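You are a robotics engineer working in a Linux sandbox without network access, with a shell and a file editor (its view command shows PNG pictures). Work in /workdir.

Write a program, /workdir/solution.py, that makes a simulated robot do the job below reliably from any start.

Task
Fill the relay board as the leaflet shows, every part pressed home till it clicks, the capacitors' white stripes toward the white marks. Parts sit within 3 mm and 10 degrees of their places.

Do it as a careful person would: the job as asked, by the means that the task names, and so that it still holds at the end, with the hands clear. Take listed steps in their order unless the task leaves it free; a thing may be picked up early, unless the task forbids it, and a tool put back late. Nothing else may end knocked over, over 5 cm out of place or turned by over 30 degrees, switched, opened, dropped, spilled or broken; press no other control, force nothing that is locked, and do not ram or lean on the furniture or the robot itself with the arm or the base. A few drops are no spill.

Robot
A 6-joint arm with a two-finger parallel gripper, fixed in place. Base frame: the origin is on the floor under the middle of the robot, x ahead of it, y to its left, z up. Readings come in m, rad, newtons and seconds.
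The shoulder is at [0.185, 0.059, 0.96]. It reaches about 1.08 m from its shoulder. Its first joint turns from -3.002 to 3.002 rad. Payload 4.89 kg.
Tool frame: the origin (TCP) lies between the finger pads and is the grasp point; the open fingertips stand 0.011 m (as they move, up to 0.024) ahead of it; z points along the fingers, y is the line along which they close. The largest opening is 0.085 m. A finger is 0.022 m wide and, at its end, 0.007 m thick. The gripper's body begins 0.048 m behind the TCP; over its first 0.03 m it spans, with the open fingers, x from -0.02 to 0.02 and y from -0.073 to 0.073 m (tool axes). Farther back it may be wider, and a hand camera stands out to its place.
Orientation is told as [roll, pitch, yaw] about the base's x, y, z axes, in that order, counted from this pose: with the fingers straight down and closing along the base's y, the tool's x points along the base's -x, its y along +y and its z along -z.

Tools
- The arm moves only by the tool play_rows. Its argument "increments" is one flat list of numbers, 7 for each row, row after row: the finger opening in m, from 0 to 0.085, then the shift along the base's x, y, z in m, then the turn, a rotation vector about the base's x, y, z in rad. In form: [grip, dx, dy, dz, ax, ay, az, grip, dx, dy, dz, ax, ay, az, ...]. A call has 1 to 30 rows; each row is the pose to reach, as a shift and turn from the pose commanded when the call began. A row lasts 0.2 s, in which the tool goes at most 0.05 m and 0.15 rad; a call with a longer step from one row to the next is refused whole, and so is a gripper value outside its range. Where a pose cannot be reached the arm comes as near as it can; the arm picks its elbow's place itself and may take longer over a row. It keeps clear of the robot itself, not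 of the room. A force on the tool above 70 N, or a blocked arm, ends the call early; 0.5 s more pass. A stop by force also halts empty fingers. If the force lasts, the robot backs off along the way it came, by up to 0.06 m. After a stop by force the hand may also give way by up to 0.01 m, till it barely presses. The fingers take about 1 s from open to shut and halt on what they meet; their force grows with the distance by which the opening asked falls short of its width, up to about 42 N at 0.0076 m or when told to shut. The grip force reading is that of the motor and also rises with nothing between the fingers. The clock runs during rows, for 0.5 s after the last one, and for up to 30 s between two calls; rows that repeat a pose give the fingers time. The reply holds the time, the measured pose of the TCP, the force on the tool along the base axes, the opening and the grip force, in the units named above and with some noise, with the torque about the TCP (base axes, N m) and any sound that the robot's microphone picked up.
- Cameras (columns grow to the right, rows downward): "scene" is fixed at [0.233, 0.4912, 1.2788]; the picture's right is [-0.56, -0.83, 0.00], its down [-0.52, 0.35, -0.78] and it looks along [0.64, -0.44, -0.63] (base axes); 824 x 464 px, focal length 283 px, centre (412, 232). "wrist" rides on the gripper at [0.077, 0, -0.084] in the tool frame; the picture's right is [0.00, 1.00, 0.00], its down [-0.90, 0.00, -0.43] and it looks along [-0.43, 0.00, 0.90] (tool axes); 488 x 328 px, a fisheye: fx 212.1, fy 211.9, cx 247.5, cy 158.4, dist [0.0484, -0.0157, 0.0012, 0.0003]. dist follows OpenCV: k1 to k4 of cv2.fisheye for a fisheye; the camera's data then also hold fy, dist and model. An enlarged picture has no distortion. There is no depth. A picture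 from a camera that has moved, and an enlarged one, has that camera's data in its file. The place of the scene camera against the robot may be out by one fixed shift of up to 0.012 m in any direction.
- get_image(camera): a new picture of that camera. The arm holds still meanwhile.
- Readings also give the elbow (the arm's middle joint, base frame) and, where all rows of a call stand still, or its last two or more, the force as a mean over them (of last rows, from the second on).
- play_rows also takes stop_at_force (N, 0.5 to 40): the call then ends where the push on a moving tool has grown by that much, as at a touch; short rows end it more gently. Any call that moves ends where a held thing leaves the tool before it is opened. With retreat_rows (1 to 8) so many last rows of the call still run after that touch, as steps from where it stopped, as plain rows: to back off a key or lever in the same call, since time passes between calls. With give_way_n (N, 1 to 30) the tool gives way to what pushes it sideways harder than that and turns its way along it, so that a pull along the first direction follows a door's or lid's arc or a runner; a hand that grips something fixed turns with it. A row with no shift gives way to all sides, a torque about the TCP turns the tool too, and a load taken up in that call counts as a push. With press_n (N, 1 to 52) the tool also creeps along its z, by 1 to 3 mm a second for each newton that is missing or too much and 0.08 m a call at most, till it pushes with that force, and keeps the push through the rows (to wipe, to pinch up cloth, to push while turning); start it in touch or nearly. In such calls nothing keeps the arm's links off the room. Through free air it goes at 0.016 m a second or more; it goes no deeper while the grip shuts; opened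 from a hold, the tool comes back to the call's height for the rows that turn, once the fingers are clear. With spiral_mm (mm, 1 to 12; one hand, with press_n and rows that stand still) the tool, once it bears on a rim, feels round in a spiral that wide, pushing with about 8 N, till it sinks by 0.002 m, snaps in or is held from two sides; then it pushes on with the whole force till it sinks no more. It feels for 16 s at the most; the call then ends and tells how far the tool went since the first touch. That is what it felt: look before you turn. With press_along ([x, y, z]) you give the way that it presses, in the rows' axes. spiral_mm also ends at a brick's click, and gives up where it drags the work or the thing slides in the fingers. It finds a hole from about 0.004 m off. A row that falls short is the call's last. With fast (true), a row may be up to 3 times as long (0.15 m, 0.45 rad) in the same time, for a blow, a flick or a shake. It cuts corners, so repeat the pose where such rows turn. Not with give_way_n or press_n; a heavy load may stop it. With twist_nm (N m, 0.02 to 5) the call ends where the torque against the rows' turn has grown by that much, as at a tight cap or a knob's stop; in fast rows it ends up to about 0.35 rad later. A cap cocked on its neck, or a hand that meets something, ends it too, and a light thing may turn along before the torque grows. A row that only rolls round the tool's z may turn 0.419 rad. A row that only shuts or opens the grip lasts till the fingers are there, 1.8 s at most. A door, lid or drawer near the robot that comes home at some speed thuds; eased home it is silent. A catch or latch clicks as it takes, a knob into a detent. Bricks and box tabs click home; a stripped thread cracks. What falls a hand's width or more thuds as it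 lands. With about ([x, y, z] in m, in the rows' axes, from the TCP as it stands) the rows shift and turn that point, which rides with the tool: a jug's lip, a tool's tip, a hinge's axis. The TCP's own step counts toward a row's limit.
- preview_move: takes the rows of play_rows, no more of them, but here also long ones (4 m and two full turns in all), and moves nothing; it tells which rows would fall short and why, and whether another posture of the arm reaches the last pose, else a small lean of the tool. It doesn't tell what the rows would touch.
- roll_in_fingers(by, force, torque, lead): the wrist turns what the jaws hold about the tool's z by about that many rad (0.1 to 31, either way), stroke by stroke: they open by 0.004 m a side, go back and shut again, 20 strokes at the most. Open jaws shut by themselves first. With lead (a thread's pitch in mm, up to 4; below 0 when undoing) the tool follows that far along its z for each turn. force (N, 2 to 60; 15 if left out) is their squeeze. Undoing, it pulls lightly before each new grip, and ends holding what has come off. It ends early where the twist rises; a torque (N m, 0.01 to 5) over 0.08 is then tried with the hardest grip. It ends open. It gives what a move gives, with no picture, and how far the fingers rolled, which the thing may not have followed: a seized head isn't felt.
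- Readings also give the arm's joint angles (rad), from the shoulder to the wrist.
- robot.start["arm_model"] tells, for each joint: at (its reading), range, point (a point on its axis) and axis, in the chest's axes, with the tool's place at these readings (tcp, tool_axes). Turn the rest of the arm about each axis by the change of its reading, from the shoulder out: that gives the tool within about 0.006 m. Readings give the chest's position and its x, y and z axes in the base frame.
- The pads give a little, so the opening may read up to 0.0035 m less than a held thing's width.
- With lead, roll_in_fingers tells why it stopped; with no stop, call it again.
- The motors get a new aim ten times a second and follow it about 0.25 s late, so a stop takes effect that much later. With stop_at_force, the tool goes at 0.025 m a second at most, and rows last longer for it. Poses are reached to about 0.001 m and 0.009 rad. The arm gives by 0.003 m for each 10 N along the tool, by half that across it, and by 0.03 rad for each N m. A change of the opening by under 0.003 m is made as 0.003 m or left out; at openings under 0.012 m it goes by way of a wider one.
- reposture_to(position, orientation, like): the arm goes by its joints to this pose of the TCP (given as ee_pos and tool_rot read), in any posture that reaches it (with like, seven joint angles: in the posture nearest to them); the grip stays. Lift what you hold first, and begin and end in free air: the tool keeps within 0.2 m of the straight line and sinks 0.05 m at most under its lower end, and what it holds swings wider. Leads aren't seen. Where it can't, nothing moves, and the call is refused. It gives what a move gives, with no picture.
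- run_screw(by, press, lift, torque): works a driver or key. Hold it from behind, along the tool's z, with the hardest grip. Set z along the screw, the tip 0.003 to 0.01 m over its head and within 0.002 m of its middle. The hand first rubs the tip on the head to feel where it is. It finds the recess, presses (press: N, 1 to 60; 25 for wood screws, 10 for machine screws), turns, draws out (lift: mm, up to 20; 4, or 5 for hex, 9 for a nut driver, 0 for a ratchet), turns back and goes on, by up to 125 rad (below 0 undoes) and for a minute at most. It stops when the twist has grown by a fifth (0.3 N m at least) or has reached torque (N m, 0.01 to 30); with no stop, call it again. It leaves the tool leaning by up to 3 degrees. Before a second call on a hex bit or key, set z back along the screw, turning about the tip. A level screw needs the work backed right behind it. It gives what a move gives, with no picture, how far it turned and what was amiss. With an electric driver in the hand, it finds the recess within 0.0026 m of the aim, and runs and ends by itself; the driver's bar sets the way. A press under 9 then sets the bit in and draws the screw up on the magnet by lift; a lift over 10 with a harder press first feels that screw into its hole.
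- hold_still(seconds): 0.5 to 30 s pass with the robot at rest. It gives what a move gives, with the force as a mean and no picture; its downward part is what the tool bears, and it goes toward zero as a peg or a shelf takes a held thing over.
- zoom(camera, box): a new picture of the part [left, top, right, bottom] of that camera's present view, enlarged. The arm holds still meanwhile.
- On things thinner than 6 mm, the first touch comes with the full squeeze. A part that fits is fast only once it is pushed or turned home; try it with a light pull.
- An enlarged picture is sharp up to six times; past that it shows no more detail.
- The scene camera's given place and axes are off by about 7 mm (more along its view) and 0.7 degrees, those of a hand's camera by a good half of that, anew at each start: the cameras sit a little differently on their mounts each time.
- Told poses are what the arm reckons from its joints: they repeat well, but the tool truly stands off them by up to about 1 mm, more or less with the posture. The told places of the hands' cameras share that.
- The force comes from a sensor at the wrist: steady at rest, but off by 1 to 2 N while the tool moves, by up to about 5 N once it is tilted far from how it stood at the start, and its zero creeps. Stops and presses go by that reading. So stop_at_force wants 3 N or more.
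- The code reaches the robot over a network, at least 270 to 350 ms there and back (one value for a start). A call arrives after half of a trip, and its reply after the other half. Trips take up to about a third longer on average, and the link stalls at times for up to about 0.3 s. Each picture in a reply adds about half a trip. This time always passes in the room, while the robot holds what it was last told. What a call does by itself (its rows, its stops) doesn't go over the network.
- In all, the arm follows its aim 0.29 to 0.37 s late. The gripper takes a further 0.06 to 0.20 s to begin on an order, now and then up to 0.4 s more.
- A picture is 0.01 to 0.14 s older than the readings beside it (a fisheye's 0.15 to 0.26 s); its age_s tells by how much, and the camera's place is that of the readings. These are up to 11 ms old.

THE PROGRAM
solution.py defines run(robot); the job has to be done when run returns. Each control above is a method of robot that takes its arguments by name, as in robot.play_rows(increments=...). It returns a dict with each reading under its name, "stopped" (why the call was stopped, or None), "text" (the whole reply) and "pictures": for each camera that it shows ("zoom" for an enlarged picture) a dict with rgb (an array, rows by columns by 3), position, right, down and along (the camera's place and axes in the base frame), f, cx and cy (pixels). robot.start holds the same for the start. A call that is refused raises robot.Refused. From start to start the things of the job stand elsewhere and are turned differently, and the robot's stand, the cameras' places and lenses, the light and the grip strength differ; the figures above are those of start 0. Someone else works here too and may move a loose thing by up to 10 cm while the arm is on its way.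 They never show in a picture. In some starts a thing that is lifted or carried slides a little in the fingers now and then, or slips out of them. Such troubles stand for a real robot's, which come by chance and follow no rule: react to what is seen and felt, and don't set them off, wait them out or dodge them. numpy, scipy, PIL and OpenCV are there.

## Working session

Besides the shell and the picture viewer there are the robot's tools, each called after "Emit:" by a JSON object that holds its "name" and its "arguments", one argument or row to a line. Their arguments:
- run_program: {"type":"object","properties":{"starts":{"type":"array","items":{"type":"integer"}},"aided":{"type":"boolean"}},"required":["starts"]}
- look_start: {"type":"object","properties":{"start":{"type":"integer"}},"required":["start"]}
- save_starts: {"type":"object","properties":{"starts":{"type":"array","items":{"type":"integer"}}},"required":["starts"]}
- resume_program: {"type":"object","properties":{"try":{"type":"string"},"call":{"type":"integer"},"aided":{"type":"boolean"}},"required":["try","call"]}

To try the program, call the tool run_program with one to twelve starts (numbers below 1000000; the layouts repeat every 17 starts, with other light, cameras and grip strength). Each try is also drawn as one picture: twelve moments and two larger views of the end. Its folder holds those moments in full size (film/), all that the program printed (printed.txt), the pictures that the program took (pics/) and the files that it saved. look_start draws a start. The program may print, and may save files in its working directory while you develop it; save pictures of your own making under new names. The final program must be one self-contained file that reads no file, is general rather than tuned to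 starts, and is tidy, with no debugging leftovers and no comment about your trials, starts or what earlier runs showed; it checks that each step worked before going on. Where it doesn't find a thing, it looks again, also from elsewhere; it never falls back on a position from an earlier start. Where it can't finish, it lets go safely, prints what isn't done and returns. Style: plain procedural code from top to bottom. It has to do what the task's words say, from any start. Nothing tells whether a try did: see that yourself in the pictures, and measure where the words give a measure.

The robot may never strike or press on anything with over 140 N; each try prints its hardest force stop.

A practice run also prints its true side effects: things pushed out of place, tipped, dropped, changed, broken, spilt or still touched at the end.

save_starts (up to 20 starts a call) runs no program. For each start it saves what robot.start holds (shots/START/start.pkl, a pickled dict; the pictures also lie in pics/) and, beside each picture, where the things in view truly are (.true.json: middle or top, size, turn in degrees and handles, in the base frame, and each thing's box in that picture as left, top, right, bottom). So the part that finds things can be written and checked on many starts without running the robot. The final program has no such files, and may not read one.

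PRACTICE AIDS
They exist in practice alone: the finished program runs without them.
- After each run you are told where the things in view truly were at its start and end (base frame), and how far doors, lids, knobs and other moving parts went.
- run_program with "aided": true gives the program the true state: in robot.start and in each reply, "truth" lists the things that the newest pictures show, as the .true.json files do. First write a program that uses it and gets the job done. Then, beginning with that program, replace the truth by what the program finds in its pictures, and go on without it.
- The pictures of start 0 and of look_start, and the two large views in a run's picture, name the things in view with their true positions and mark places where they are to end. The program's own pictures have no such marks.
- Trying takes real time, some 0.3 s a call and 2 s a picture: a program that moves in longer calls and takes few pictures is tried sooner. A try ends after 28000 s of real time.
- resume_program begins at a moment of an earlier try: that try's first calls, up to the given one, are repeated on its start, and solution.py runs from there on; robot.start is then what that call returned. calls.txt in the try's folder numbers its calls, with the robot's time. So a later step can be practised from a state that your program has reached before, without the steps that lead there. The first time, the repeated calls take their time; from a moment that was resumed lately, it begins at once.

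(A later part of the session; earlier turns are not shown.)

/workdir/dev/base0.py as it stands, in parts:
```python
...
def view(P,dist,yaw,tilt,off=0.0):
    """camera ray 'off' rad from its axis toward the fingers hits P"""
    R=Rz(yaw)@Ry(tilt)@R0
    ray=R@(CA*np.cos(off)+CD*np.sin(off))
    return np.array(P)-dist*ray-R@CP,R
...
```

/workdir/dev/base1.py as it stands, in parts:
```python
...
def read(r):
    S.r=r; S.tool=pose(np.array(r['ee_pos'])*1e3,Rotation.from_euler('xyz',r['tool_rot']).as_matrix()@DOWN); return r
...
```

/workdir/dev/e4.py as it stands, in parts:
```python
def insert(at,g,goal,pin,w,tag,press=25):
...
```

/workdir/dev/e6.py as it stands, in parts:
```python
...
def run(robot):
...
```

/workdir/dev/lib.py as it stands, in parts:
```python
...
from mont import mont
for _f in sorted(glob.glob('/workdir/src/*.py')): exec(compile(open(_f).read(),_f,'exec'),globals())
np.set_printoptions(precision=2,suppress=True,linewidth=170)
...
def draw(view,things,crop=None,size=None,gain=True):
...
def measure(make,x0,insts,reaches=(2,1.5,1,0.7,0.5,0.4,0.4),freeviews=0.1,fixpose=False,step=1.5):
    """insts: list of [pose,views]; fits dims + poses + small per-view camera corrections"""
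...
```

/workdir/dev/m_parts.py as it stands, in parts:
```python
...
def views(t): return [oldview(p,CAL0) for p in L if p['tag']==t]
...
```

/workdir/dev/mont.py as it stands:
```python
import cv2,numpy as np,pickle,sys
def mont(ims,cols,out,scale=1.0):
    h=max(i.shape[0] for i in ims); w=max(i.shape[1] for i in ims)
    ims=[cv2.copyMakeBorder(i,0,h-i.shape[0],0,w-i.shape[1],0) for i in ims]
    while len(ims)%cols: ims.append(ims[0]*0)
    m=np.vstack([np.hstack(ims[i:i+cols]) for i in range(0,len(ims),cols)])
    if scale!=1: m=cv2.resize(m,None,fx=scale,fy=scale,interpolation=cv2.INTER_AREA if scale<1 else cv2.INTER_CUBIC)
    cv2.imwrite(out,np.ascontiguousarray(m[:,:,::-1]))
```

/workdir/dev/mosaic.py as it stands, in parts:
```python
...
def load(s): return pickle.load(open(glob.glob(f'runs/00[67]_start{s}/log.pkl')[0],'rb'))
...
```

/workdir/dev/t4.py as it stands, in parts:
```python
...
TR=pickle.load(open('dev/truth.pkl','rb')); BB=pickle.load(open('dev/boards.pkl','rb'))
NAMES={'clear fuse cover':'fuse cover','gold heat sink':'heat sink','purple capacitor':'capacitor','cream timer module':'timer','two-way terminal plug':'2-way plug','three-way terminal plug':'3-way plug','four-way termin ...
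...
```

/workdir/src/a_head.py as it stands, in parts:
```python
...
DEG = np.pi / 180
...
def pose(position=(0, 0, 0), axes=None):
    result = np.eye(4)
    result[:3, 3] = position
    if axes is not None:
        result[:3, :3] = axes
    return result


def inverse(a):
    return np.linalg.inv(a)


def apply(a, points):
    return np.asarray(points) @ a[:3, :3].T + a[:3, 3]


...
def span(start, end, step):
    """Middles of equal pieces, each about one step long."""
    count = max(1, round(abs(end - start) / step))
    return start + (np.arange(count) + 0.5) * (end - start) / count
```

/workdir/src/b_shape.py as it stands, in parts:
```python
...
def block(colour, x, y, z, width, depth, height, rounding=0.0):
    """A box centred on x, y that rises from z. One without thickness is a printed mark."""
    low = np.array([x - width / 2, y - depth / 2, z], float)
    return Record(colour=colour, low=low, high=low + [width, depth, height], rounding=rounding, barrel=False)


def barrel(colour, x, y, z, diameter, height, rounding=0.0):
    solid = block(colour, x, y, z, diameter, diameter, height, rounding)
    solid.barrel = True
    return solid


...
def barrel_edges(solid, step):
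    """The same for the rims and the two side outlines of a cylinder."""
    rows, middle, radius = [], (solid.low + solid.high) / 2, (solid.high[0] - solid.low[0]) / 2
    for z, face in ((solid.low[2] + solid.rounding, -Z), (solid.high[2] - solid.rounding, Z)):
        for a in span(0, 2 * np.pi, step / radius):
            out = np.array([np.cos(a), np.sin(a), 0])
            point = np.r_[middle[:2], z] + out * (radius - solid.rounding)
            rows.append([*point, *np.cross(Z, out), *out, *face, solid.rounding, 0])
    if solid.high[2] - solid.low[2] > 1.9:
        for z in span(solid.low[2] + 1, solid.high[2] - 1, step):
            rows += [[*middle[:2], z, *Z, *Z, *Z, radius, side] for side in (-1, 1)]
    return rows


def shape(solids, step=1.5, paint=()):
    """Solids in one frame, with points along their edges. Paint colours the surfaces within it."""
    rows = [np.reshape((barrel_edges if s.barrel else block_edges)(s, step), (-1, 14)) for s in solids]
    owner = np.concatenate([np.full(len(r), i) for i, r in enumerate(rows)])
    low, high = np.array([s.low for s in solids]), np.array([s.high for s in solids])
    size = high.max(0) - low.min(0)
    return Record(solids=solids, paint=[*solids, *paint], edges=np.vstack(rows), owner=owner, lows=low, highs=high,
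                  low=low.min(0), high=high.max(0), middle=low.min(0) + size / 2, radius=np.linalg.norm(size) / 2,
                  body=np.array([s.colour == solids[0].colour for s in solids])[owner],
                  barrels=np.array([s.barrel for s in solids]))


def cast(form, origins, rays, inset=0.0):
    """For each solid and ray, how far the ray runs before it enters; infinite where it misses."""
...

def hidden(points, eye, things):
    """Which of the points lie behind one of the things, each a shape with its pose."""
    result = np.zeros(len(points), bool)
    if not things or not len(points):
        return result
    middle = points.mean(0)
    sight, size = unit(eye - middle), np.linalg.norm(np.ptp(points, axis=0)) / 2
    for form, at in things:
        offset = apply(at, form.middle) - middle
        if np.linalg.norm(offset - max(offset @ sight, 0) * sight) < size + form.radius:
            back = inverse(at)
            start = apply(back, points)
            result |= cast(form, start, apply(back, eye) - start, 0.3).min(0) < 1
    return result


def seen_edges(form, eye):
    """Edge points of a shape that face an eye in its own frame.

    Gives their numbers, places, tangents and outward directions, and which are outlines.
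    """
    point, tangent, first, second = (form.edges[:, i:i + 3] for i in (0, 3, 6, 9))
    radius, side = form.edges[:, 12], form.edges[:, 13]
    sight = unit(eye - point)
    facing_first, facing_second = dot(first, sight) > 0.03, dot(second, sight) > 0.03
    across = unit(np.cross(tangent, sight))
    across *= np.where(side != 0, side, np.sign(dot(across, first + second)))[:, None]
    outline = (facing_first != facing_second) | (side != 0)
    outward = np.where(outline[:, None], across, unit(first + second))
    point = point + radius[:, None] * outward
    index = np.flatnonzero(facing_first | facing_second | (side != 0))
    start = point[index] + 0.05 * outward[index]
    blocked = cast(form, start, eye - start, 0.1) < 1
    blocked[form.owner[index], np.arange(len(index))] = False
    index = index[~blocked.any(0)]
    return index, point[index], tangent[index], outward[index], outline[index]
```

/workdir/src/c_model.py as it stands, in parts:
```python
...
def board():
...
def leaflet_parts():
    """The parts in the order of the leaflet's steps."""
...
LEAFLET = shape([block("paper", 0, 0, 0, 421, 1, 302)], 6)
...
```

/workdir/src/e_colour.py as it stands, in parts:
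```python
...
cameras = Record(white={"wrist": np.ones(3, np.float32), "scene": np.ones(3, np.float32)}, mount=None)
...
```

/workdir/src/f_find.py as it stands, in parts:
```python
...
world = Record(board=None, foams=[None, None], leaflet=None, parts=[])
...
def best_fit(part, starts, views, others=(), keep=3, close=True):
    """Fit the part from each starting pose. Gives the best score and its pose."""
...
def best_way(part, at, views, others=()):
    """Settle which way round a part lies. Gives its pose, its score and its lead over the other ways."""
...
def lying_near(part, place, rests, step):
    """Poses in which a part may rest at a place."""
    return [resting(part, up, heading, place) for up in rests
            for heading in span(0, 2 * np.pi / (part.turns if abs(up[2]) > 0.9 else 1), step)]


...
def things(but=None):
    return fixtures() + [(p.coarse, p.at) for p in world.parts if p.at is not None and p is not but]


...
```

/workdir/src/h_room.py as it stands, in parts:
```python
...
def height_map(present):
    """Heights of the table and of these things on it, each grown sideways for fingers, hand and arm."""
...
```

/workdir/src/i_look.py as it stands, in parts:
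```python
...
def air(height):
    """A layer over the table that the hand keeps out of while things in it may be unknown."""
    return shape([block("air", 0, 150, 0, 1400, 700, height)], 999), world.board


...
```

Emit:
{"name": "run_program", "arguments": {
  "starts": [0,1,2,3,4,5,6,7],
  "aided": true
}}

```text
start 0: the program did not end by itself; ended at 292 s after 92 calls; force stops 0; side effects: none; picture: runs/011_start0/film.png
truly, at the start (base frame, m): orange relay middle [0.572, 0.374, 0.751], turned 124.0 degrees; blue relay middle [0.76, 0.286, 0.751], turned 132.0 degrees; blue relay middle [0.714, 0.492, 0.751], turned -43.0 degrees; orange relay middle [0.777, 0.162, 0.754], turned 0.0 degrees; cream timer module middle [0.762, -0.366, 0.748], turned -153.0 degrees; yellow fuse middle [0.621, 0.442, 0.744], turned 110.0 degrees; green fuse middle [0.896, 0.286, 0.744], turned 54.0 degrees; red fuse middle [0.502, 0.46, 0.744], turned 15.0 degrees; blue fuse middle [0.798, 0.236, 0.744], turned 46.0 degrees; clear fuse cover middle [0.531, 0.268, 0.758], turned -98.0 degrees; purple capacitor middle [0.659, -0.402, 0.752], turned -127.0 degrees; purple capacitor middle [0.788, -0.061, 0.752], turned -105.0 degrees; two-way terminal plug middle [0.876, -0.22, 0.747], turned 64.0 degrees; three-way terminal plug middle [0.531, -0.156, 0.747], turned -3.0 degrees; four-way terminal plug middle [0.829, -0.279, 0.747], turned -116.0 degrees; gold heat sink middle [0.797, -0.005, 0.751], turned -4.0 degrees
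truly, at the end (base frame, m): orange relay middle [0.572, 0.374, 0.751], turned 124.0 degrees; blue relay middle [0.76, 0.286, 0.751], turned 132.0 degrees; blue relay middle [0.714, 0.492, 0.751], turned -43.0 degrees; orange relay middle [0.777, 0.162, 0.754], turned 0.0 degrees; cream timer module middle [0.762, -0.366, 0.748], turned -153.0 degrees; yellow fuse middle [0.621, 0.442, 0.744], turned 110.0 degrees; green fuse middle [0.896, 0.286, 0.744], turned 54.0 degrees; red fuse middle [0.502, 0.46, 0.744], turned 15.0 degrees; blue fuse middle [0.798, 0.236, 0.744], turned 46.0 degrees; clear fuse cover middle [0.531, 0.268, 0.758], turned -98.0 degrees; purple capacitor middle [0.659, -0.402, 0.752], turned -127.0 degrees; purple capacitor middle [0.788, -0.061, 0.752], turned -105.0 degrees; two-way terminal plug middle [0.876, -0.22, 0.747], turned 64.0 degrees; three-way terminal plug middle [0.531, -0.156, 0.747], turned -3.0 degrees; four-way terminal plug middle [0.829, -0.279, 0.747], turned -116.0 degrees; gold heat sink middle [0.797, -0.005, 0.751], turned -4.0 degrees

start 1: the program ran to its end; ended at 530 s after 125 calls; force stops 0; side effects: none; picture: runs/011_start1/film.png
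truly, at the start (base frame, m): orange relay middle [0.781, 0.39, 0.751], turned -90.0 degrees; blue relay middle [0.529, 0.196, 0.753], turned 122.0 degrees; blue relay middle [0.837, 0.281, 0.751], turned -3.0 degrees; orange relay middle [0.747, 0.435, 0.751], turned -45.0 degrees; cream timer module middle [0.831, -0.416, 0.748], turned 21.0 degrees; yellow fuse middle [0.604, 0.492, 0.744], turned -17.0 degrees; green fuse middle [0.495, 0.251, 0.744], turned -154.0 degrees; red fuse middle [0.493, 0.356, 0.744], turned -17.0 degrees; blue fuse middle [0.559, 0.357, 0.744], turned -44.0 degrees; clear fuse cover middle [0.775, 0.267, 0.758], turned 86.0 degrees; purple capacitor middle [0.547, -0.17, 0.752], turned 25.0 degrees; purple capacitor middle [0.563, -0.253, 0.752], turned -112.0 degrees; two-way terminal plug middle [0.768, -0.11, 0.749], turned -88.0 degrees; three-way terminal plug middle [0.549, -0.32, 0.747], turned -38.0 degrees; four-way terminal plug middle [0.827, -0.26, 0.747], turned -22.0 degrees; gold heat sink middle [0.761, -0.267, 0.751], turned 152.0 degrees
truly, at the end (base frame, m): orange relay middle [0.781, 0.39, 0.751], turned -90.0 degrees; blue relay middle [0.529, 0.196, 0.753], turned 122.0 degrees; blue relay middle [0.837, 0.281, 0.751], turned -3.0 degrees; orange relay middle [0.747, 0.435, 0.751], turned -45.0 degrees; cream timer module middle [0.831, -0.416, 0.748], turned 21.0 degrees; green fuse middle [0.495, 0.251, 0.744], turned -154.0 degrees; red fuse middle [0.493, 0.356, 0.744], turned -17.0 degrees; blue fuse middle [0.559, 0.357, 0.744], turned -44.0 degrees; clear fuse cover middle [0.775, 0.267, 0.758], turned 86.0 degrees; purple capacitor middle [0.547, -0.17, 0.752], turned 25.0 degrees; purple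 capacitor middle [0.563, -0.253, 0.752], turned -112.0 degrees; two-way terminal plug middle [0.768, -0.11, 0.749], turned -88.0 degrees; three-way terminal plug middle [0.549, -0.32, 0.747], turned -38.0 degrees; four-way terminal plug middle [0.827, -0.26, 0.747], turned -22.0 degrees; gold heat sink middle [0.761, -0.267, 0.751], turned 152.0 degrees; small red knob middle [0.849, -0.331, 0.749], turned 173.0 degrees
['heat sink 4 0.86 0.03', 'capacitor 4 1.23 0.07'] 1202

start 2: the program ran to its end; ended at 625 s after 143 calls; force stops 0; side effects: none; picture: runs/011_start2/film.png
truly, at the start (base frame, m): orange relay middle [0.724, 0.381, 0.751], turned 119.0 degrees; blue relay middle [0.945, 0.251, 0.751], turned 147.0 degrees; blue relay middle [0.876, 0.339, 0.751], turned 14.0 degrees; orange relay middle [0.77, 0.35, 0.751], turned -79.0 degrees; cream timer module middle [0.807, -0.502, 0.754], turned 9.0 degrees; yellow fuse middle [0.884, 0.262, 0.744], turned 104.0 degrees; green fuse middle [0.635, 0.193, 0.744], turned 85.0 degrees; red fuse middle [0.759, 0.101, 0.745], turned 90.0 degrees; blue fuse middle [0.676, 0.089, 0.749], turned 90.0 degrees; clear fuse cover middle [0.878, 0.154, 0.758], turned -76.0 degrees; purple capacitor middle [0.692, -0.261, 0.753], turned -78.0 degrees; purple capacitor middle [0.747, -0.269, 0.752], turned 77.0 degrees; two-way terminal plug middle [0.811, -0.233, 0.749], turned 176.0 degrees; three-way terminal plug middle [0.895, -0.141, 0.747], turned -158.0 degrees; four-way terminal plug middle [0.64, -0.285, 0.747], turned 158.0 degrees; gold heat sink middle [0.859, -0.28, 0.751], turned -180.0 degrees
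truly, at the end (base frame, m): orange relay middle [0.724, 0.381, 0.751], turned 119.0 degrees; blue relay middle [0.945, 0.251, 0.751], turned 147.0 degrees; blue relay middle [0.876, 0.339, 0.751], turned 14.0 degrees; orange relay middle [0.77, 0.35, 0.751], turned -79.0 degrees; cream timer module middle [0.807, -0.502, 0.754], turned 9.0 degrees; yellow fuse middle [0.884, 0.262, 0.744], turned 104.0 degrees; green fuse middle [0.635, 0.193, 0.744], turned 85.0 degrees; red fuse middle [0.759, 0.101, 0.745], turned 90.0 degrees; blue fuse middle [0.676, 0.089, 0.749], turned 90.0 degrees; clear fuse cover middle [0.878, 0.154, 0.758], turned -76.0 degrees; purple capacitor middle [0.692, -0.261, 0.753], turned -78.0 degrees; purple capacitor middle [0.747, -0.269, 0.752], turned 77.0 degrees; two-way terminal plug middle [0.811, -0.233, 0.749], turned 176.0 degrees; three-way terminal plug middle [0.895, -0.141, 0.747], turned -158.0 degrees; four-way terminal plug middle [0.64, -0.285, 0.747], turned 158.0 degrees; gold heat sink middle [0.859, -0.28, 0.751], turned -180.0 degrees
['fuse cover 3 0.90 1.39', 'heat sink 4 1.07 0.02', 'capacitor 4 1.03 0.05', 'capacitor 4 1.17 0.05', 'timer 3 1.02 0.14', '2-way plug 3 1.20 0.16'] 1347

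start 3: the program ran to its end; ended at 489 s after 129 calls; force stops 0; side effects: none; picture: runs/011_start3/film.png
truly, at the start (base frame, m): orange relay middle [0.472, 0.105, 0.753], turned 163.0 degrees; blue relay middle [0.663, 0.156, 0.751], turned 176.0 degrees; blue relay middle [0.524, 0.265, 0.751], turned 119.0 degrees; orange relay middle [0.548, 0.148, 0.754], turned 90.0 degrees; cream timer module middle [0.448, -0.251, 0.748], turned 77.0 degrees; yellow fuse middle [0.849, 0.232, 0.744], turned -25.0 degrees; green fuse middle [0.739, 0.126, 0.744], turned -157.0 degrees; red fuse middle [0.765, 0.251, 0.744], turned 23.0 degrees; blue fuse middle [0.445, 0.231, 0.744], turned 12.0 degrees; clear fuse cover middle [0.887, 0.322, 0.758], turned -5.0 degrees; purple capacitor middle [0.765, 0.035, 0.753], turned 179.0 degrees; purple capacitor middle [0.497, -0.441, 0.752], turned -89.0 degrees; two-way terminal plug middle [0.718, -0.413, 0.747], turned 110.0 degrees; three-way terminal plug middle [0.574, -0.429, 0.747], turned 98.0 degrees; four-way terminal plug middle [0.57, -0.185, 0.751], turned 35.0 degrees; gold heat sink middle [0.611, -0.513, 0.751], turned 1.0 degrees
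truly, at the end (base frame, m): orange relay middle [0.472, 0.105, 0.753], turned 163.0 degrees; blue relay middle [0.663, 0.156, 0.751], turned 176.0 degrees; blue relay middle [0.524, 0.265, 0.751], turned 119.0 degrees; orange relay middle [0.548, 0.148, 0.754], turned 90.0 degrees; cream timer module middle [0.448, -0.251, 0.748], turned 77.0 degrees; yellow fuse middle [0.849, 0.232, 0.744], turned -25.0 degrees; green fuse middle [0.739, 0.126, 0.744], turned -157.0 degrees; red fuse middle [0.765, 0.251, 0.744], turned 23.0 degrees; blue fuse middle [0.445, 0.231, 0.744], turned 12.0 degrees; clear fuse cover middle [0.887, 0.322, 0.758], turned -5.0 degrees; purple capacitor middle [0.765, 0.035, 0.753], turned 179.0 degrees; purple capacitor middle [0.497, -0.441, 0.752], turned -89.0 degrees; two-way terminal plug middle [0.718, -0.413, 0.747], turned 110.0 degrees; three-way terminal plug middle [0.574, -0.429, 0.747], turned 98.0 degrees; four-way terminal plug middle [0.57, -0.185, 0.751], turned 35.0 degrees; gold heat sink middle [0.611, -0.513, 0.751], turned 1.0 degrees
['blue relay 4 1.10 0.12', 'yellow fuse there is no free way', 'heat sink 4 0.68 0.03', 'capacitor 4 0.46 0.03', 'timer 3 0.97 0.08'] 1235

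start 4: the program ran to its end; ended at 500 s after 140 calls; force stops 0; side effects: none; picture: runs/011_start4/film.png
truly, at the start (base frame, m): orange relay middle [0.852, 0.279, 0.751], turned -47.0 degrees; blue relay middle [0.872, 0.222, 0.754], turned 0.0 degrees; blue relay middle [0.682, 0.264, 0.751], turned -70.0 degrees; orange relay middle [0.747, 0.248, 0.754], turned 90.0 degrees; cream timer module middle [0.762, -0.365, 0.748], turned -144.0 degrees; yellow fuse middle [0.945, 0.402, 0.744], turned 43.0 degrees; green fuse middle [0.653, 0.383, 0.744], turned -73.0 degrees; red fuse middle [0.885, 0.478, 0.744], turned 11.0 degrees; blue fuse middle [0.648, 0.478, 0.744], turned -44.0 degrees; clear fuse cover middle [0.971, 0.334, 0.758], turned -176.0 degrees; purple capacitor middle [0.681, -0.264, 0.752], turned 177.0 degrees; purple capacitor middle [0.87, -0.14, 0.752], turned -30.0 degrees; two-way terminal plug middle [0.625, -0.113, 0.747], turned 77.0 degrees; three-way terminal plug middle [0.646, -0.182, 0.747], turned -117.0 degrees; four-way terminal plug middle [0.677, -0.331, 0.747], turned 152.0 degrees; gold heat sink middle [1.003, -0.196, 0.751], turned -45.0 degrees
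truly, at the end (base frame, m): orange relay middle [0.852, 0.279, 0.751], turned -47.0 degrees; blue relay middle [0.872, 0.222, 0.754], turned 0.0 degrees; blue relay middle [0.682, 0.264, 0.751], turned -70.0 degrees; orange relay middle [0.747, 0.248, 0.754], turned 90.0 degrees; cream timer module middle [0.762, -0.365, 0.748], turned -144.0 degrees; yellow fuse middle [0.945, 0.402, 0.744], turned 43.0 degrees; green fuse middle [0.653, 0.383, 0.744], turned -73.0 degrees; red fuse middle [0.885, 0.478, 0.744], turned 11.0 degrees; blue fuse middle [0.648, 0.478, 0.744], turned -44.0 degrees; clear fuse cover middle [0.971, 0.334, 0.758], turned -176.0 degrees; purple capacitor middle [0.681, -0.264, 0.752], turned 177.0 degrees; purple capacitor middle [0.87, -0.14, 0.752], turned -30.0 degrees; two-way terminal plug middle [0.625, -0.113, 0.747], turned 77.0 degrees; three-way terminal plug middle [0.646, -0.182, 0.747], turned -117.0 degrees; four-way terminal plug middle [0.677, -0.331, 0.747], turned 152.0 degrees; gold heat sink middle [1.003, -0.196, 0.751], turned -45.0 degrees
['blue relay 4 1.32 0.13', 'heat sink 4 0.84 0.01', 'capacitor 4 1.15 0.07', 'timer 3 1.14 0.11'] 1195

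start 5: the program ran to its end; ended at 522 s after 141 calls; force stops 0; side effects: none; picture: runs/011_start5/film.png
truly, at the start (base frame, m): orange relay middle [0.847, 0.445, 0.751], turned 167.0 degrees; blue relay middle [0.761, 0.486, 0.751], turned -169.0 degrees; blue relay middle [0.68, 0.282, 0.751], turned -92.0 degrees; orange relay middle [0.915, 0.434, 0.751], turned -65.0 degrees; cream timer module middle [0.962, -0.358, 0.748], turned -100.0 degrees; yellow fuse middle [1.035, 0.348, 0.744], turned 43.0 degrees; green fuse middle [0.874, 0.106, 0.746], turned -2.0 degrees; red fuse middle [0.644, 0.343, 0.744], turned 160.0 degrees; blue fuse middle [0.592, 0.417, 0.744], turned 4.0 degrees; clear fuse cover middle [0.88, 0.305, 0.758], turned -123.0 degrees; purple capacitor middle [0.897, -0.021, 0.752], turned 46.0 degrees; purple capacitor middle [0.887, -0.275, 0.752], turned 96.0 degrees; two-way terminal plug middle [0.629, -0.306, 0.747], turned -176.0 degrees; three-way terminal plug middle [0.699, -0.338, 0.747], turned -85.0 degrees; four-way terminal plug middle [0.836, -0.086, 0.749], turned 180.0 degrees; gold heat sink middle [0.909, -0.173, 0.751], turned 5.0 degrees
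truly, at the end (base frame, m): orange relay middle [0.847, 0.445, 0.751], turned 167.0 degrees; blue relay middle [0.761, 0.486, 0.751], turned -169.0 degrees; blue relay middle [0.68, 0.282, 0.751], turned -92.0 degrees; orange relay middle [0.915, 0.434, 0.751], turned -65.0 degrees; cream timer module middle [0.962, -0.358, 0.748], turned -100.0 degrees; yellow fuse middle [1.035, 0.348, 0.744], turned 43.0 degrees; green fuse middle [0.874, 0.106, 0.746], turned -2.0 degrees; red fuse middle [0.644, 0.343, 0.744], turned 160.0 degrees; blue fuse middle [0.592, 0.417, 0.744], turned 4.0 degrees; clear fuse cover middle [0.88, 0.305, 0.758], turned -123.0 degrees; purple capacitor middle [0.897, -0.021, 0.752], turned 46.0 degrees; purple capacitor middle [0.887, -0.275, 0.752], turned 96.0 degrees; two-way terminal plug middle [0.629, -0.306, 0.747], turned -176.0 degrees; three-way terminal plug middle [0.699, -0.338, 0.747], turned -85.0 degrees; four-way terminal plug middle [0.836, -0.086, 0.749], turned 180.0 degrees; gold heat sink middle [0.909, -0.173, 0.751], turned 5.0 degrees
['heat sink 4 1.14 0.00', 'capacitor 4 1.08 0.04', 'capacitor 4 1.14 0.07', 'timer 4 1.04 0.13'] 1280

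start 6: the program ran to its end; ended at 462 s after 126 calls; force stops 0; side effects: none; picture: runs/011_start6/film.png
truly, at the start (base frame, m): orange relay middle [0.574, 0.489, 0.751], turned -112.0 degrees; blue relay middle [0.753, 0.456, 0.751], turned 13.0 degrees; blue relay middle [0.802, 0.383, 0.751], turned 160.0 degrees; orange relay middle [0.849, 0.385, 0.751], turned -35.0 degrees; cream timer module middle [0.778, -0.141, 0.748], turned -172.0 degrees; yellow fuse middle [0.533, 0.19, 0.748], turned 180.0 degrees; green fuse middle [0.801, 0.123, 0.744], turned 85.0 degrees; red fuse middle [0.574, 0.561, 0.744], turned 160.0 degrees; blue fuse middle [0.798, 0.244, 0.744], turned -170.0 degrees; purple capacitor middle [0.495, 0.101, 0.753], turned 169.0 degrees; purple capacitor middle [0.849, -0.12, 0.752], turned -23.0 degrees; two-way terminal plug middle [0.691, -0.045, 0.747], turned 110.0 degrees; three-way terminal plug middle [0.761, -0.29, 0.747], turned 158.0 degrees; four-way terminal plug middle [0.859, -0.252, 0.747], turned 144.0 degrees; gold heat sink middle [0.799, 0.057, 0.751], turned 2.0 degrees; small red knob middle [0.497, -0.263, 0.749], turned 11.0 degrees
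truly, at the end (base frame, m): orange relay middle [0.574, 0.489, 0.751], turned -112.0 degrees; blue relay middle [0.753, 0.456, 0.751], turned 13.0 degrees; blue relay middle [0.802, 0.383, 0.751], turned 160.0 degrees; orange relay middle [0.849, 0.385, 0.751], turned -35.0 degrees; cream timer module middle [0.778, -0.141, 0.748], turned -172.0 degrees; yellow fuse middle [0.533, 0.19, 0.748], turned 180.0 degrees; green fuse middle [0.801, 0.123, 0.744], turned 85.0 degrees; blue fuse middle [0.798, 0.244, 0.744], turned -170.0 degrees; purple capacitor middle [0.495, 0.101, 0.753], turned 169.0 degrees; purple capacitor middle [0.849, -0.12, 0.752], turned -23.0 degrees; two-way terminal plug middle [0.691, -0.045, 0.747], turned 110.0 degrees; three-way terminal plug middle [0.761, -0.29, 0.747], turned 158.0 degrees; four-way terminal plug middle [0.859, -0.252, 0.747], turned 144.0 degrees; gold heat sink middle [0.799, 0.057, 0.751], turned 2.0 degrees; small red knob middle [0.497, -0.263, 0.749], turned 11.0 degrees; small white knob middle [0.547, -0.258, 0.749], turned -47.0 degrees
['heat sink 4 1.04 0.01'] 1178

start 7: the simulator could not run this start; take another
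```

```bash
cd /workdir; cat runs/011_start0/printed.txt | tail -5; ls runs/011_start0 runs/011_start7 2>&1 | head -20; free -m; cat /sys/fs/cgroup/memory.peak /sys/fs/cgroup/memory.events 2>/dev/null; dmesg 2>/dev/null | tail -5; nproc
```

```text
runs/011_start0:
calls.txt
film
film.png
pics
printed.txt
solution.py

runs/011_start7:
pics
printed.txt
solution.py
               total        used        free      shared  buff/cache   available
Mem:            3984         354        3483          13         366        3630
Swap:              0           0           0
2
```

```bash
cd /workdir && export OMP_NUM_THREADS=1 OPENBLAS_NUM_THREADS=1
cat >> dev/lib.py <<'E'
def unslim2(d):
    v=Record(**d); v.smooth=cv2.GaussianBlur(v.rgb.astype(np.float32),(0,0),0.8); v.camera=v.tool@cameras.mount; v.maps={}; return v
def closeups(s):
    L=pickle.load(open(sorted(glob.glob(f'/workdir/runs/01[1-3]_start{s}/log.pkl'))[-1],'rb')); cameras.white=L['white']; cameras.mount=L['mount']
    world.board=L['board']; world.leaflet=L['leaflet']; world.foams=L['foams']; world.parts=leaflet_parts()
    for p,(at,sc,lead,vs),first in zip(world.parts,L['parts'],L['first']): p.at,p.score,p.lead,p.raw,p.first=at,sc,lead,vs,first
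    return L
E
cat > dev/t12.py <<'E'
from t4 import *
ims=[]
for a in sys.argv[1:]:
    s,i=map(int,a.split(':')); closeups(s); p=world.parts[i]; c=apply(p.at,p.middle)
    for d in (p.raw*2)[:2]:
        v=unslim2(d)
        for th in ([],[(p.coarse,p.at)]):
            im=draw(v,th,crop=(c,32),size=200); cv2.putText(im,f'{a} {p.score:.2f} {p.lead:.2f}',(2,14),0,.45,(255,255,255)); ims.append(im)
mont(ims,8,'v/a.png')
E
python - <<'E'
import sys; sys.path.insert(0,'dev')
from t4 import *
for s in range(1,7):
    closeups(s); T=[(NAMES.get(t['name'],t['name']),np.array(t['centre'])*1e3,t) for t in TR[s]]; o=[]
    for p in world.parts:
        c=apply(p.at,p.form.middle); d=[np.linalg.norm(c-q) for n,q,t in T if n==p.name]
        o.append(f'{p.score:.1f}/{min(p.lead,.99)*100:.0f}'+(f'!{min(d):.0f}' if d and min(d)>1.5 else ''))
    print(s,' '.join(o))
E
python dev/t12.py 1:9 2:9 3:9 4:9 5:9 6:9 3:10 3:11 2:10 5:10 2:8 3:12
```

```text
1 1.0/20 1.2/20 1.3/9 1.3/20 1.4/65 1.3/59 1.6/74 1.5/72 0.9/99 0.9/3 1.3/9 1.2/7 1.1/17 2.0/99 1.1/99 1.4/21 1.4/26 1.4/29
2 1.3/12 1.4/17 1.2/10 1.4/20 1.4/64 1.4/66 1.4/27 1.3/55 0.9/99 1.1/2 1.0/5 1.2/5 1.0/14 1.7/99 1.0/99 1.2/16 1.4/21 1.3/24
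3 1.3/19 1.3/17 1.1/12 1.3/11 1.8/0 1.4/62!2 1.6/70 1.5/71 1.1/99 0.7/3 1.3/8 0.5/3!8 1.0/8 1.9/99 1.1/99 1.3/20 1.3/23 1.5/27
4 1.3/12 1.3/13 1.3/20 1.2/12 1.1/44 1.5/65 1.5/55 1.5/68 1.2/99 0.8/1 1.2/7 1.3/9 1.1/11 1.9/99 1.3/99 1.4/23 1.3/20 1.4/32
5 1.3/16 1.2/19 1.2/10 1.2/17 1.4/50!2 1.5/61 1.5/65!2 1.5/66 1.0/99!2 1.1/0 1.1/4 1.1/7 1.0/13 2.0/99 1.1/99 1.4/25 1.4/25 1.2/17
6 1.3/18 1.2/8 1.4/23 1.1/16 1.4/99 1.4/65 1.5/67 1.6/70 1.0/99 1.0/1 1.2/11 1.2/11 1.1/8 1.9/99 1.1/99 1.4/21 1.4/26 1.5/30
```

View /workdir/v/a.png

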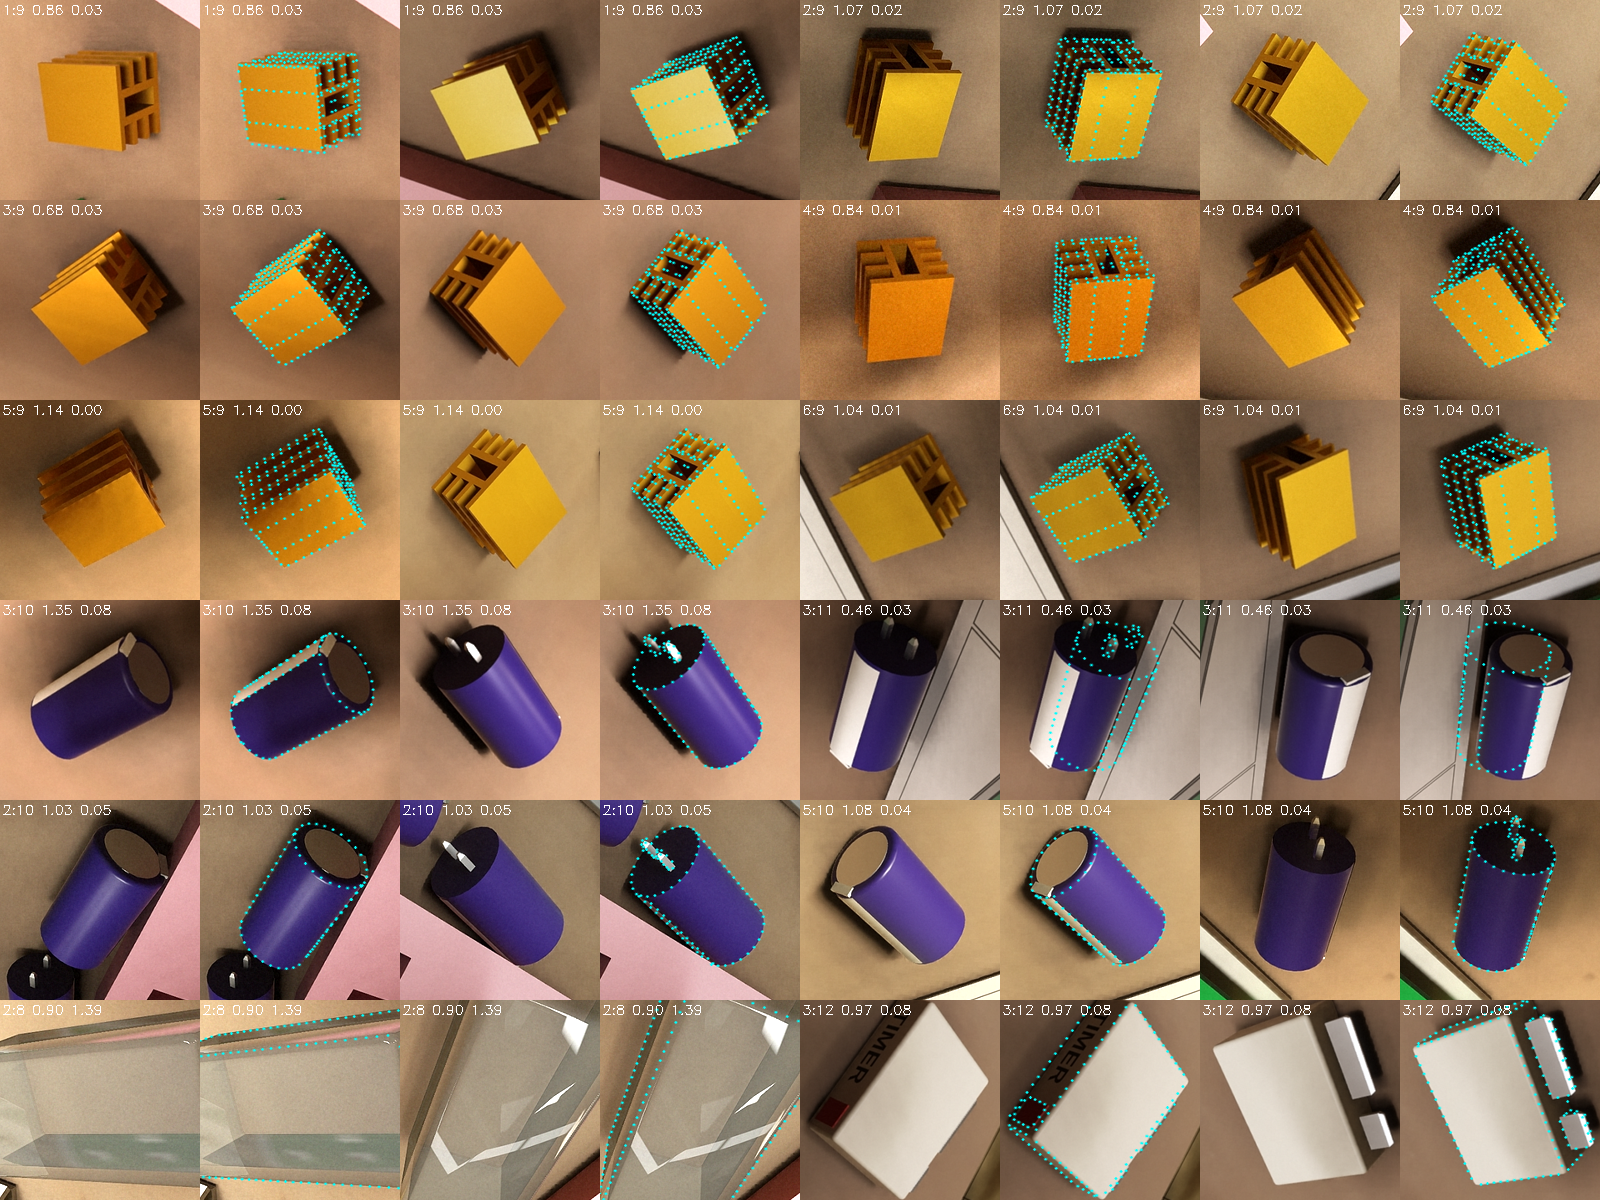

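```bash
cd /workdir && export OMP_NUM_THREADS=1 OPENBLAS_NUM_THREADS=1 && cat > dev/t13.py <<'E'
from t4 import *
import cProfile,pstats
ims=[]
for s,i,ks in ((2,9,(0,1,2,3)),(3,11,(1,)),(5,10,(0,1)),(6,10,(0,))):
    closeups(s); p=world.parts[i]
    for k in ks: ims.append(draw(unslim2(p.raw[k]),[],crop=(apply(p.at,p.middle),28),size=330))
mont(ims,4,'v/a.png')
closeups(4)
def f():
    for p in world.parts:
        t=time.time(); views=[unslim2(d) for d in p.raw[:2]]; others=things(but=p); place=apply(p.first,p.middle)
        H=height_map([*things(),air(45)]); t1=time.time()
        starts=[p.first,*lying_near(p,np.r_[place[:2],world.board[2,3]],p.rests,30*DEG)]
        a=best_fit(p,starts,views,others)[1]; t2=time.time(); best_way(p,a,views,others); t3=time.time()
        print(f'{p.name} {t1-t:.1f} {t2-t1:.1f} {t3-t2:.1f}',end='; ')
cProfile.run('f()','/tmp/p'); print(); pstats.Stats('/tmp/p').sort_stats('cumtime').print_stats(22)
E
python dev/t13.py | cut -c1-900 | grep -v '^$' | sed 's#/workdir/src/##'
```

```text
orange relay 0.4 1.7 0.5; blue relay 0.3 2.1 0.5; blue relay 0.2 1.8 0.4; orange relay 0.1 1.9 0.6; yellow fuse 0.3 0.7 0.2; green fuse 0.2 0.8 0.2; red fuse 0.2 0.7 0.2; blue fuse 0.2 0.7 0.2; fuse cover 0.2 0.7 0.1; heat sink 0.2 1.7 0.3; capacitor 0.3 4.7 2.4; capacitor 0.3 4.4 2.5; timer 0.3 1.3 0.3; red knob 0.3 0.4 0.1; white knob 0.1 0.2 0.1; 2-way plug 0.1 0.7 0.3; 3-way plug 0.1 0.6 0.3; 4-way plug 0.1 0.6 0.3; 
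Fri Dec 25 11:43:42 2026    /tmp/p
         7381984 function calls (7363916 primitive calls) in 39.276 seconds
   Ordered by: cumulative time
   List reduced from 246 to 22 due to restriction <22>
   ncalls  tottime  percall  cumtime  percall filename:lineno(function)
        1    0.000    0.000   39.291   39.291 {built-in method builtins.exec}
        1    0.001    0.001   39.291   39.291 <string>:1(<module>)
        1    0.008    0.008   39.290   39.290 /workdir/dev/t13.py:9(f)
       18    0.013    0.001   25.690    1.427 f_find.py:71(best_fit)
     5352    2.117    0.000   22.970    0.004 d_edge.py:32(match_edges)
      660    0.148    0.000   20.327    0.031 d_edge.py:82(refine)
     6102    0.051    0.000   17.876    0.003 d_edge.py:86(<genexpr>)
      642    0.023    0.000   14.614    0.023 f_find.py:57(judge)
     6636    2.196    0.000   13.764    0.002 b_shape.py:79(hidden)
       18    0.001    0.000    9.530    0.529 {method 'sort' of 'list' objects}
      400    0.003    0.000    9.529    0.024 f_find.py:74(<lambda>)
       18    0.007    0.000    9.418    0.523 f_find.py:80(best_way)
     1284    0.788    0.001    9.332    0.007 f_find.py:24(colour_match)
    27384    6.099    0.000    9.083    0.000 b_shape.py:62(cast)
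      642    0.058    0.000    5.222    0.008 f_find.py:46(edge_support)
     5352    0.839    0.000    4.024    0.001 d_edge.py:20(edge_strength)
     5352    1.098    0.000    3.963    0.001 b_shape.py:95(seen_edges)
       18    0.352    0.020    3.906    0.217 h_room.py:20(height_map)
   202062    3.255    0.000    3.309    0.000 a_head.py:49(apply)
   221330    2.408    0.000    2.408    0.000 {method 'reduce' of 'numpy.ufunc' objects}
    24464    0.168    0.000    2.336    0.000 d_edge.py:14(sample)
     5352    0.153    0.000    2.044    0.000 {built-in method builtins.sum}
```

View /workdir/v/a.png

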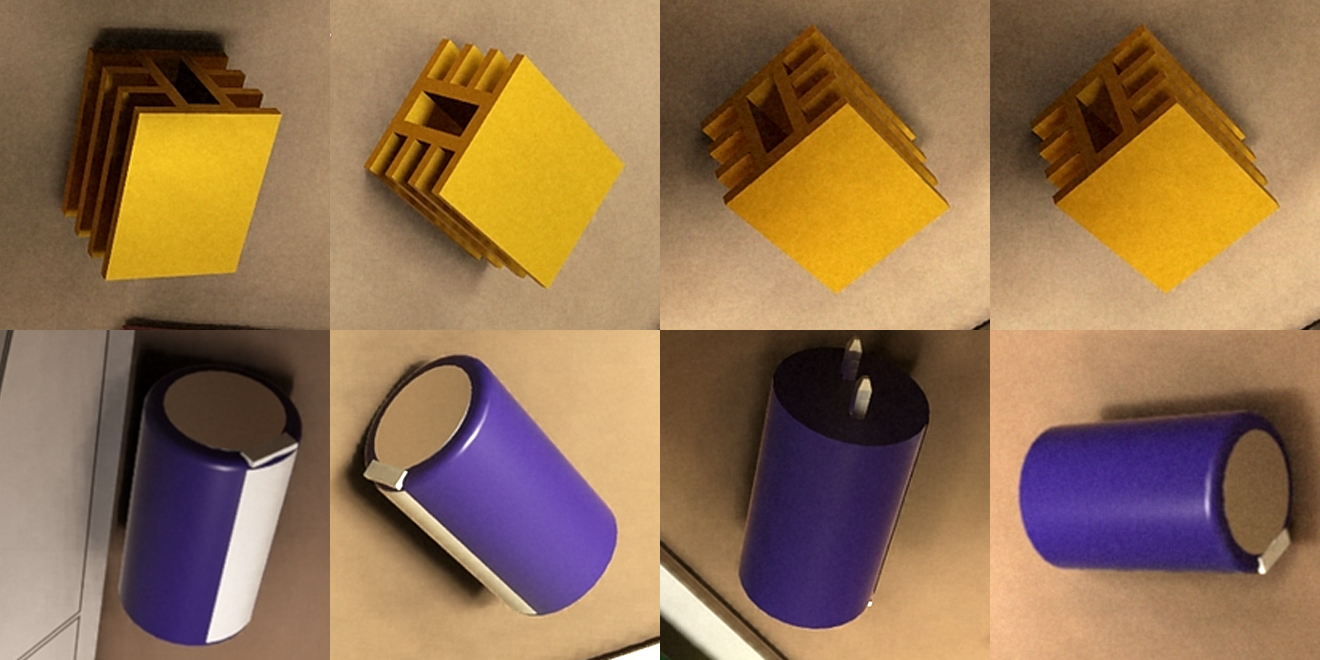

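```bash
cd /workdir && export OMP_NUM_THREADS=1 OPENBLAS_NUM_THREADS=1 && python - <<'E'
s=open('src/b_shape.py').read()
s=s.replace('''    for z, face in ((solid.low[2] + solid.rounding, -Z), (solid.high[2] - solid.rounding, Z)):
        for a in span(0, 2 * np.pi, step / radius):
            out = np.array([np.cos(a), np.sin(a), 0])
            point = np.r_[middle[:2], z] + out * (radius - solid.rounding)
            rows.append([*point, *np.cross(Z, out), *out, *face, solid.rounding, 0])
    if solid.high[2] - solid.low[2] > 1.9:
        for z in span(solid.low[2] + 1, solid.high[2] - 1, step):
            rows += [[*middle[:2], z, *Z, *Z, *Z, radius, side] for side in (-1, 1)]
    return rows
''','''    flat = solid.high[2] == solid.low[2]
    for z, face, rounding in ((solid.low[2], -Z, 0), (solid.high[2] - solid.rounding, Z, solid.rounding))[int(flat):]:
        for a in span(0, 2 * np.pi, step / radius):
            out = np.array([np.cos(a), np.sin(a), 0])
            point = np.r_[middle[:2], z] + out * (radius - rounding)
            rows.append([*point, *np.cross(Z, out), *(face if flat else out), *face, rounding, 0])
    if not flat:
        for z in span(solid.low[2] + 1, solid.high[2] - 1 - solid.rounding, step):
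            rows += [[*middle[:2], z, *Z, *Z, *Z, radius, side] for side in (-1, 1)]
    return rows
''')
a=s.index('def hidden'); b=s.index('def seen_edges')
s=s[:a]+'''def in_the_way(things, point, radius, views):
    """Those solids of the things that may hide some of the space round a point from the views."""
    result = []
    for form, at in things:
        start, *eyes = apply(inverse(at), [point, *(view.camera[:3, 3] for view in views)])
        near = (cast(form, start, np.array(eyes) - start, -radius) < 1).any(1)
        if near.any():
            result.append((Record(lows=form.lows[near], highs=form.highs[near], barrels=form.barrels[near]), at))
    return result


def hidden(points, eye, things):
    """Which of the points lie behind one of the things, each a shape with its pose."""
    result = np.zeros(len(points), bool)
    for form, at in things:
        result |= cast(form, (points - at[:3, 3]) @ at[:3, :3], (eye - points) @ at[:3, :3], 0.3).min(0) < 1
    return result


'''+s[b:]
s=s.replace('''    return Record(solids=solids, paint=[*solids, *paint], edges=np.vstack(rows), owner=owner, lows=low, highs=high,
                  low=low.min(0), high=high.max(0), middle=low.min(0) + size / 2, radius=np.linalg.norm(size) / 2,
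''','''    return Record(solids=solids, paint=[*solids, *paint], edges=np.vstack(rows), owner=owner, lows=low, highs=high,
                  low=low.min(0), high=high.max(0), middle=low.min(0) + size / 2, radius=np.linalg.norm(size) / 2,
''')
open('src/b_shape.py','w').write(s)
E
cat > dev/t14.py <<'E'
from t4 import *
def cap(D,h,r,dd,tw,ty,td,th,sw,pl,pw):
    sy=np.sqrt((D/2+.1)**2-(sw/2)**2)
    return [barrel("purple",0,0,0,D,h,r),barrel("metal",0,0,h,dd,0),block("white",0,ty,h,tw,td,th),block("white",0,-sy+.5,1.3,sw,1,h-3.3),*(block("metal",x,0,-pl,pw,pw,pl) for x in (-5,5))]
def sink(w,d,h,t,cd,sw,sd):
    fins=[block("gold",x*(w-t)/2,0,0,t,d,h) for x in (-1,-1/3,1/3,1)]
    return [*fins,block("gold",0,0,0,w-t,cd,h),block("black",0,0,0,sw,sd,0),block("black",0,0,h,sw,sd,0)]
I=[];J=[]
for s in range(1,7):
    closeups(s)
    for i in (10,11):
        p=world.parts[i]
        if p.score>1.1: I.append([p.at,[unslim2(d) for d in p.raw[:2]]])
    p=world.parts[9]; J.append([p.at,[unslim2(d) for d in p.raw[:3]]])
x,f=measure(cap,dict(D=25.1,h=39.7,r=2,dd=20.5,tw=10,ty=-10.9,td=3.4,th=.8,sw=10.3,pl=6,pw=2.2),I)
x,g=measure(sink,dict(w=21.6,d=25.1,h=30.1,t=1.9,cd=10.6,sw=16,sd=6),J,reaches=(1,.7,.5,.4,.4))
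ims=[draw(v,[(f,a)],crop=(apply(a,[0,0,20]),28),size=300) for a,vs in I[:2] for v in vs]+[draw(v,[(g,a)],crop=(apply(a,[0,0,15]),28),size=300) for a,vs in J[:1] for v in vs[:1]]
for s in (1,2,3):
    L=closeups(s); ims+=[cv2.resize(draw(unslim2(L['V'][k]),[(LEAFLET,world.leaflet)]),(300,300),interpolation=cv2.INTER_AREA) for k in (6,7,8)]
mont(ims,5,'v/a.png')
E
python dev/t14.py
```

```text
D=25.08 h=40.12 r=1.88 dd=19.12 tw=10.15 ty=-10.47 td=3.10 th=0.13 sw=10.12 pl=5.67 pw=2.03 | med 0.066Traceback (most recent call last):
  File "/workdir/dev/t14.py", line 16, in <module>
    x,g=measure(sink,dict(w=21.6,d=25.1,h=30.1,t=1.9,cd=10.6,sw=16,sd=6),J,reaches=(1,.7,.5,.4,.4))
        ~~~~~~~^^^^^^^^^^^^^^^^^^^^^^^^^^^^^^^^^^^^^^^^^^^^^^^^^^^^^^^^^^^^^^^^^^^^^^^^^^^^^^^^^^^^
  File "/workdir/dev/lib.py", line 30, in measure
    Fs.append((g.edges-form.edges)/e)
               ~~~~~~~^~~~~~~~~~~
ValueError: operands could not be broadcast together with shapes (792,14) (804,14) 
```

```bash
cd /workdir && export OMP_NUM_THREADS=1 OPENBLAS_NUM_THREADS=1 && sed -i 's/t=1.9,cd/t=1.85,cd/; s/reaches=(1,.7,.5,.4,.4))/reaches=(1,.7,.5,.4,.4),step=1.37)/' dev/t14.py && python dev/t14.py
```

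```text
D=25.08 h=40.12 r=1.88 dd=19.12 tw=10.15 ty=-10.47 td=3.10 th=0.13 sw=10.12 pl=5.67 pw=2.03 | med 0.066
w=21.79 d=25.04 h=30.04 t=1.97 cd=10.59 sw=15.68 sd=5.74 | med 0.068
```

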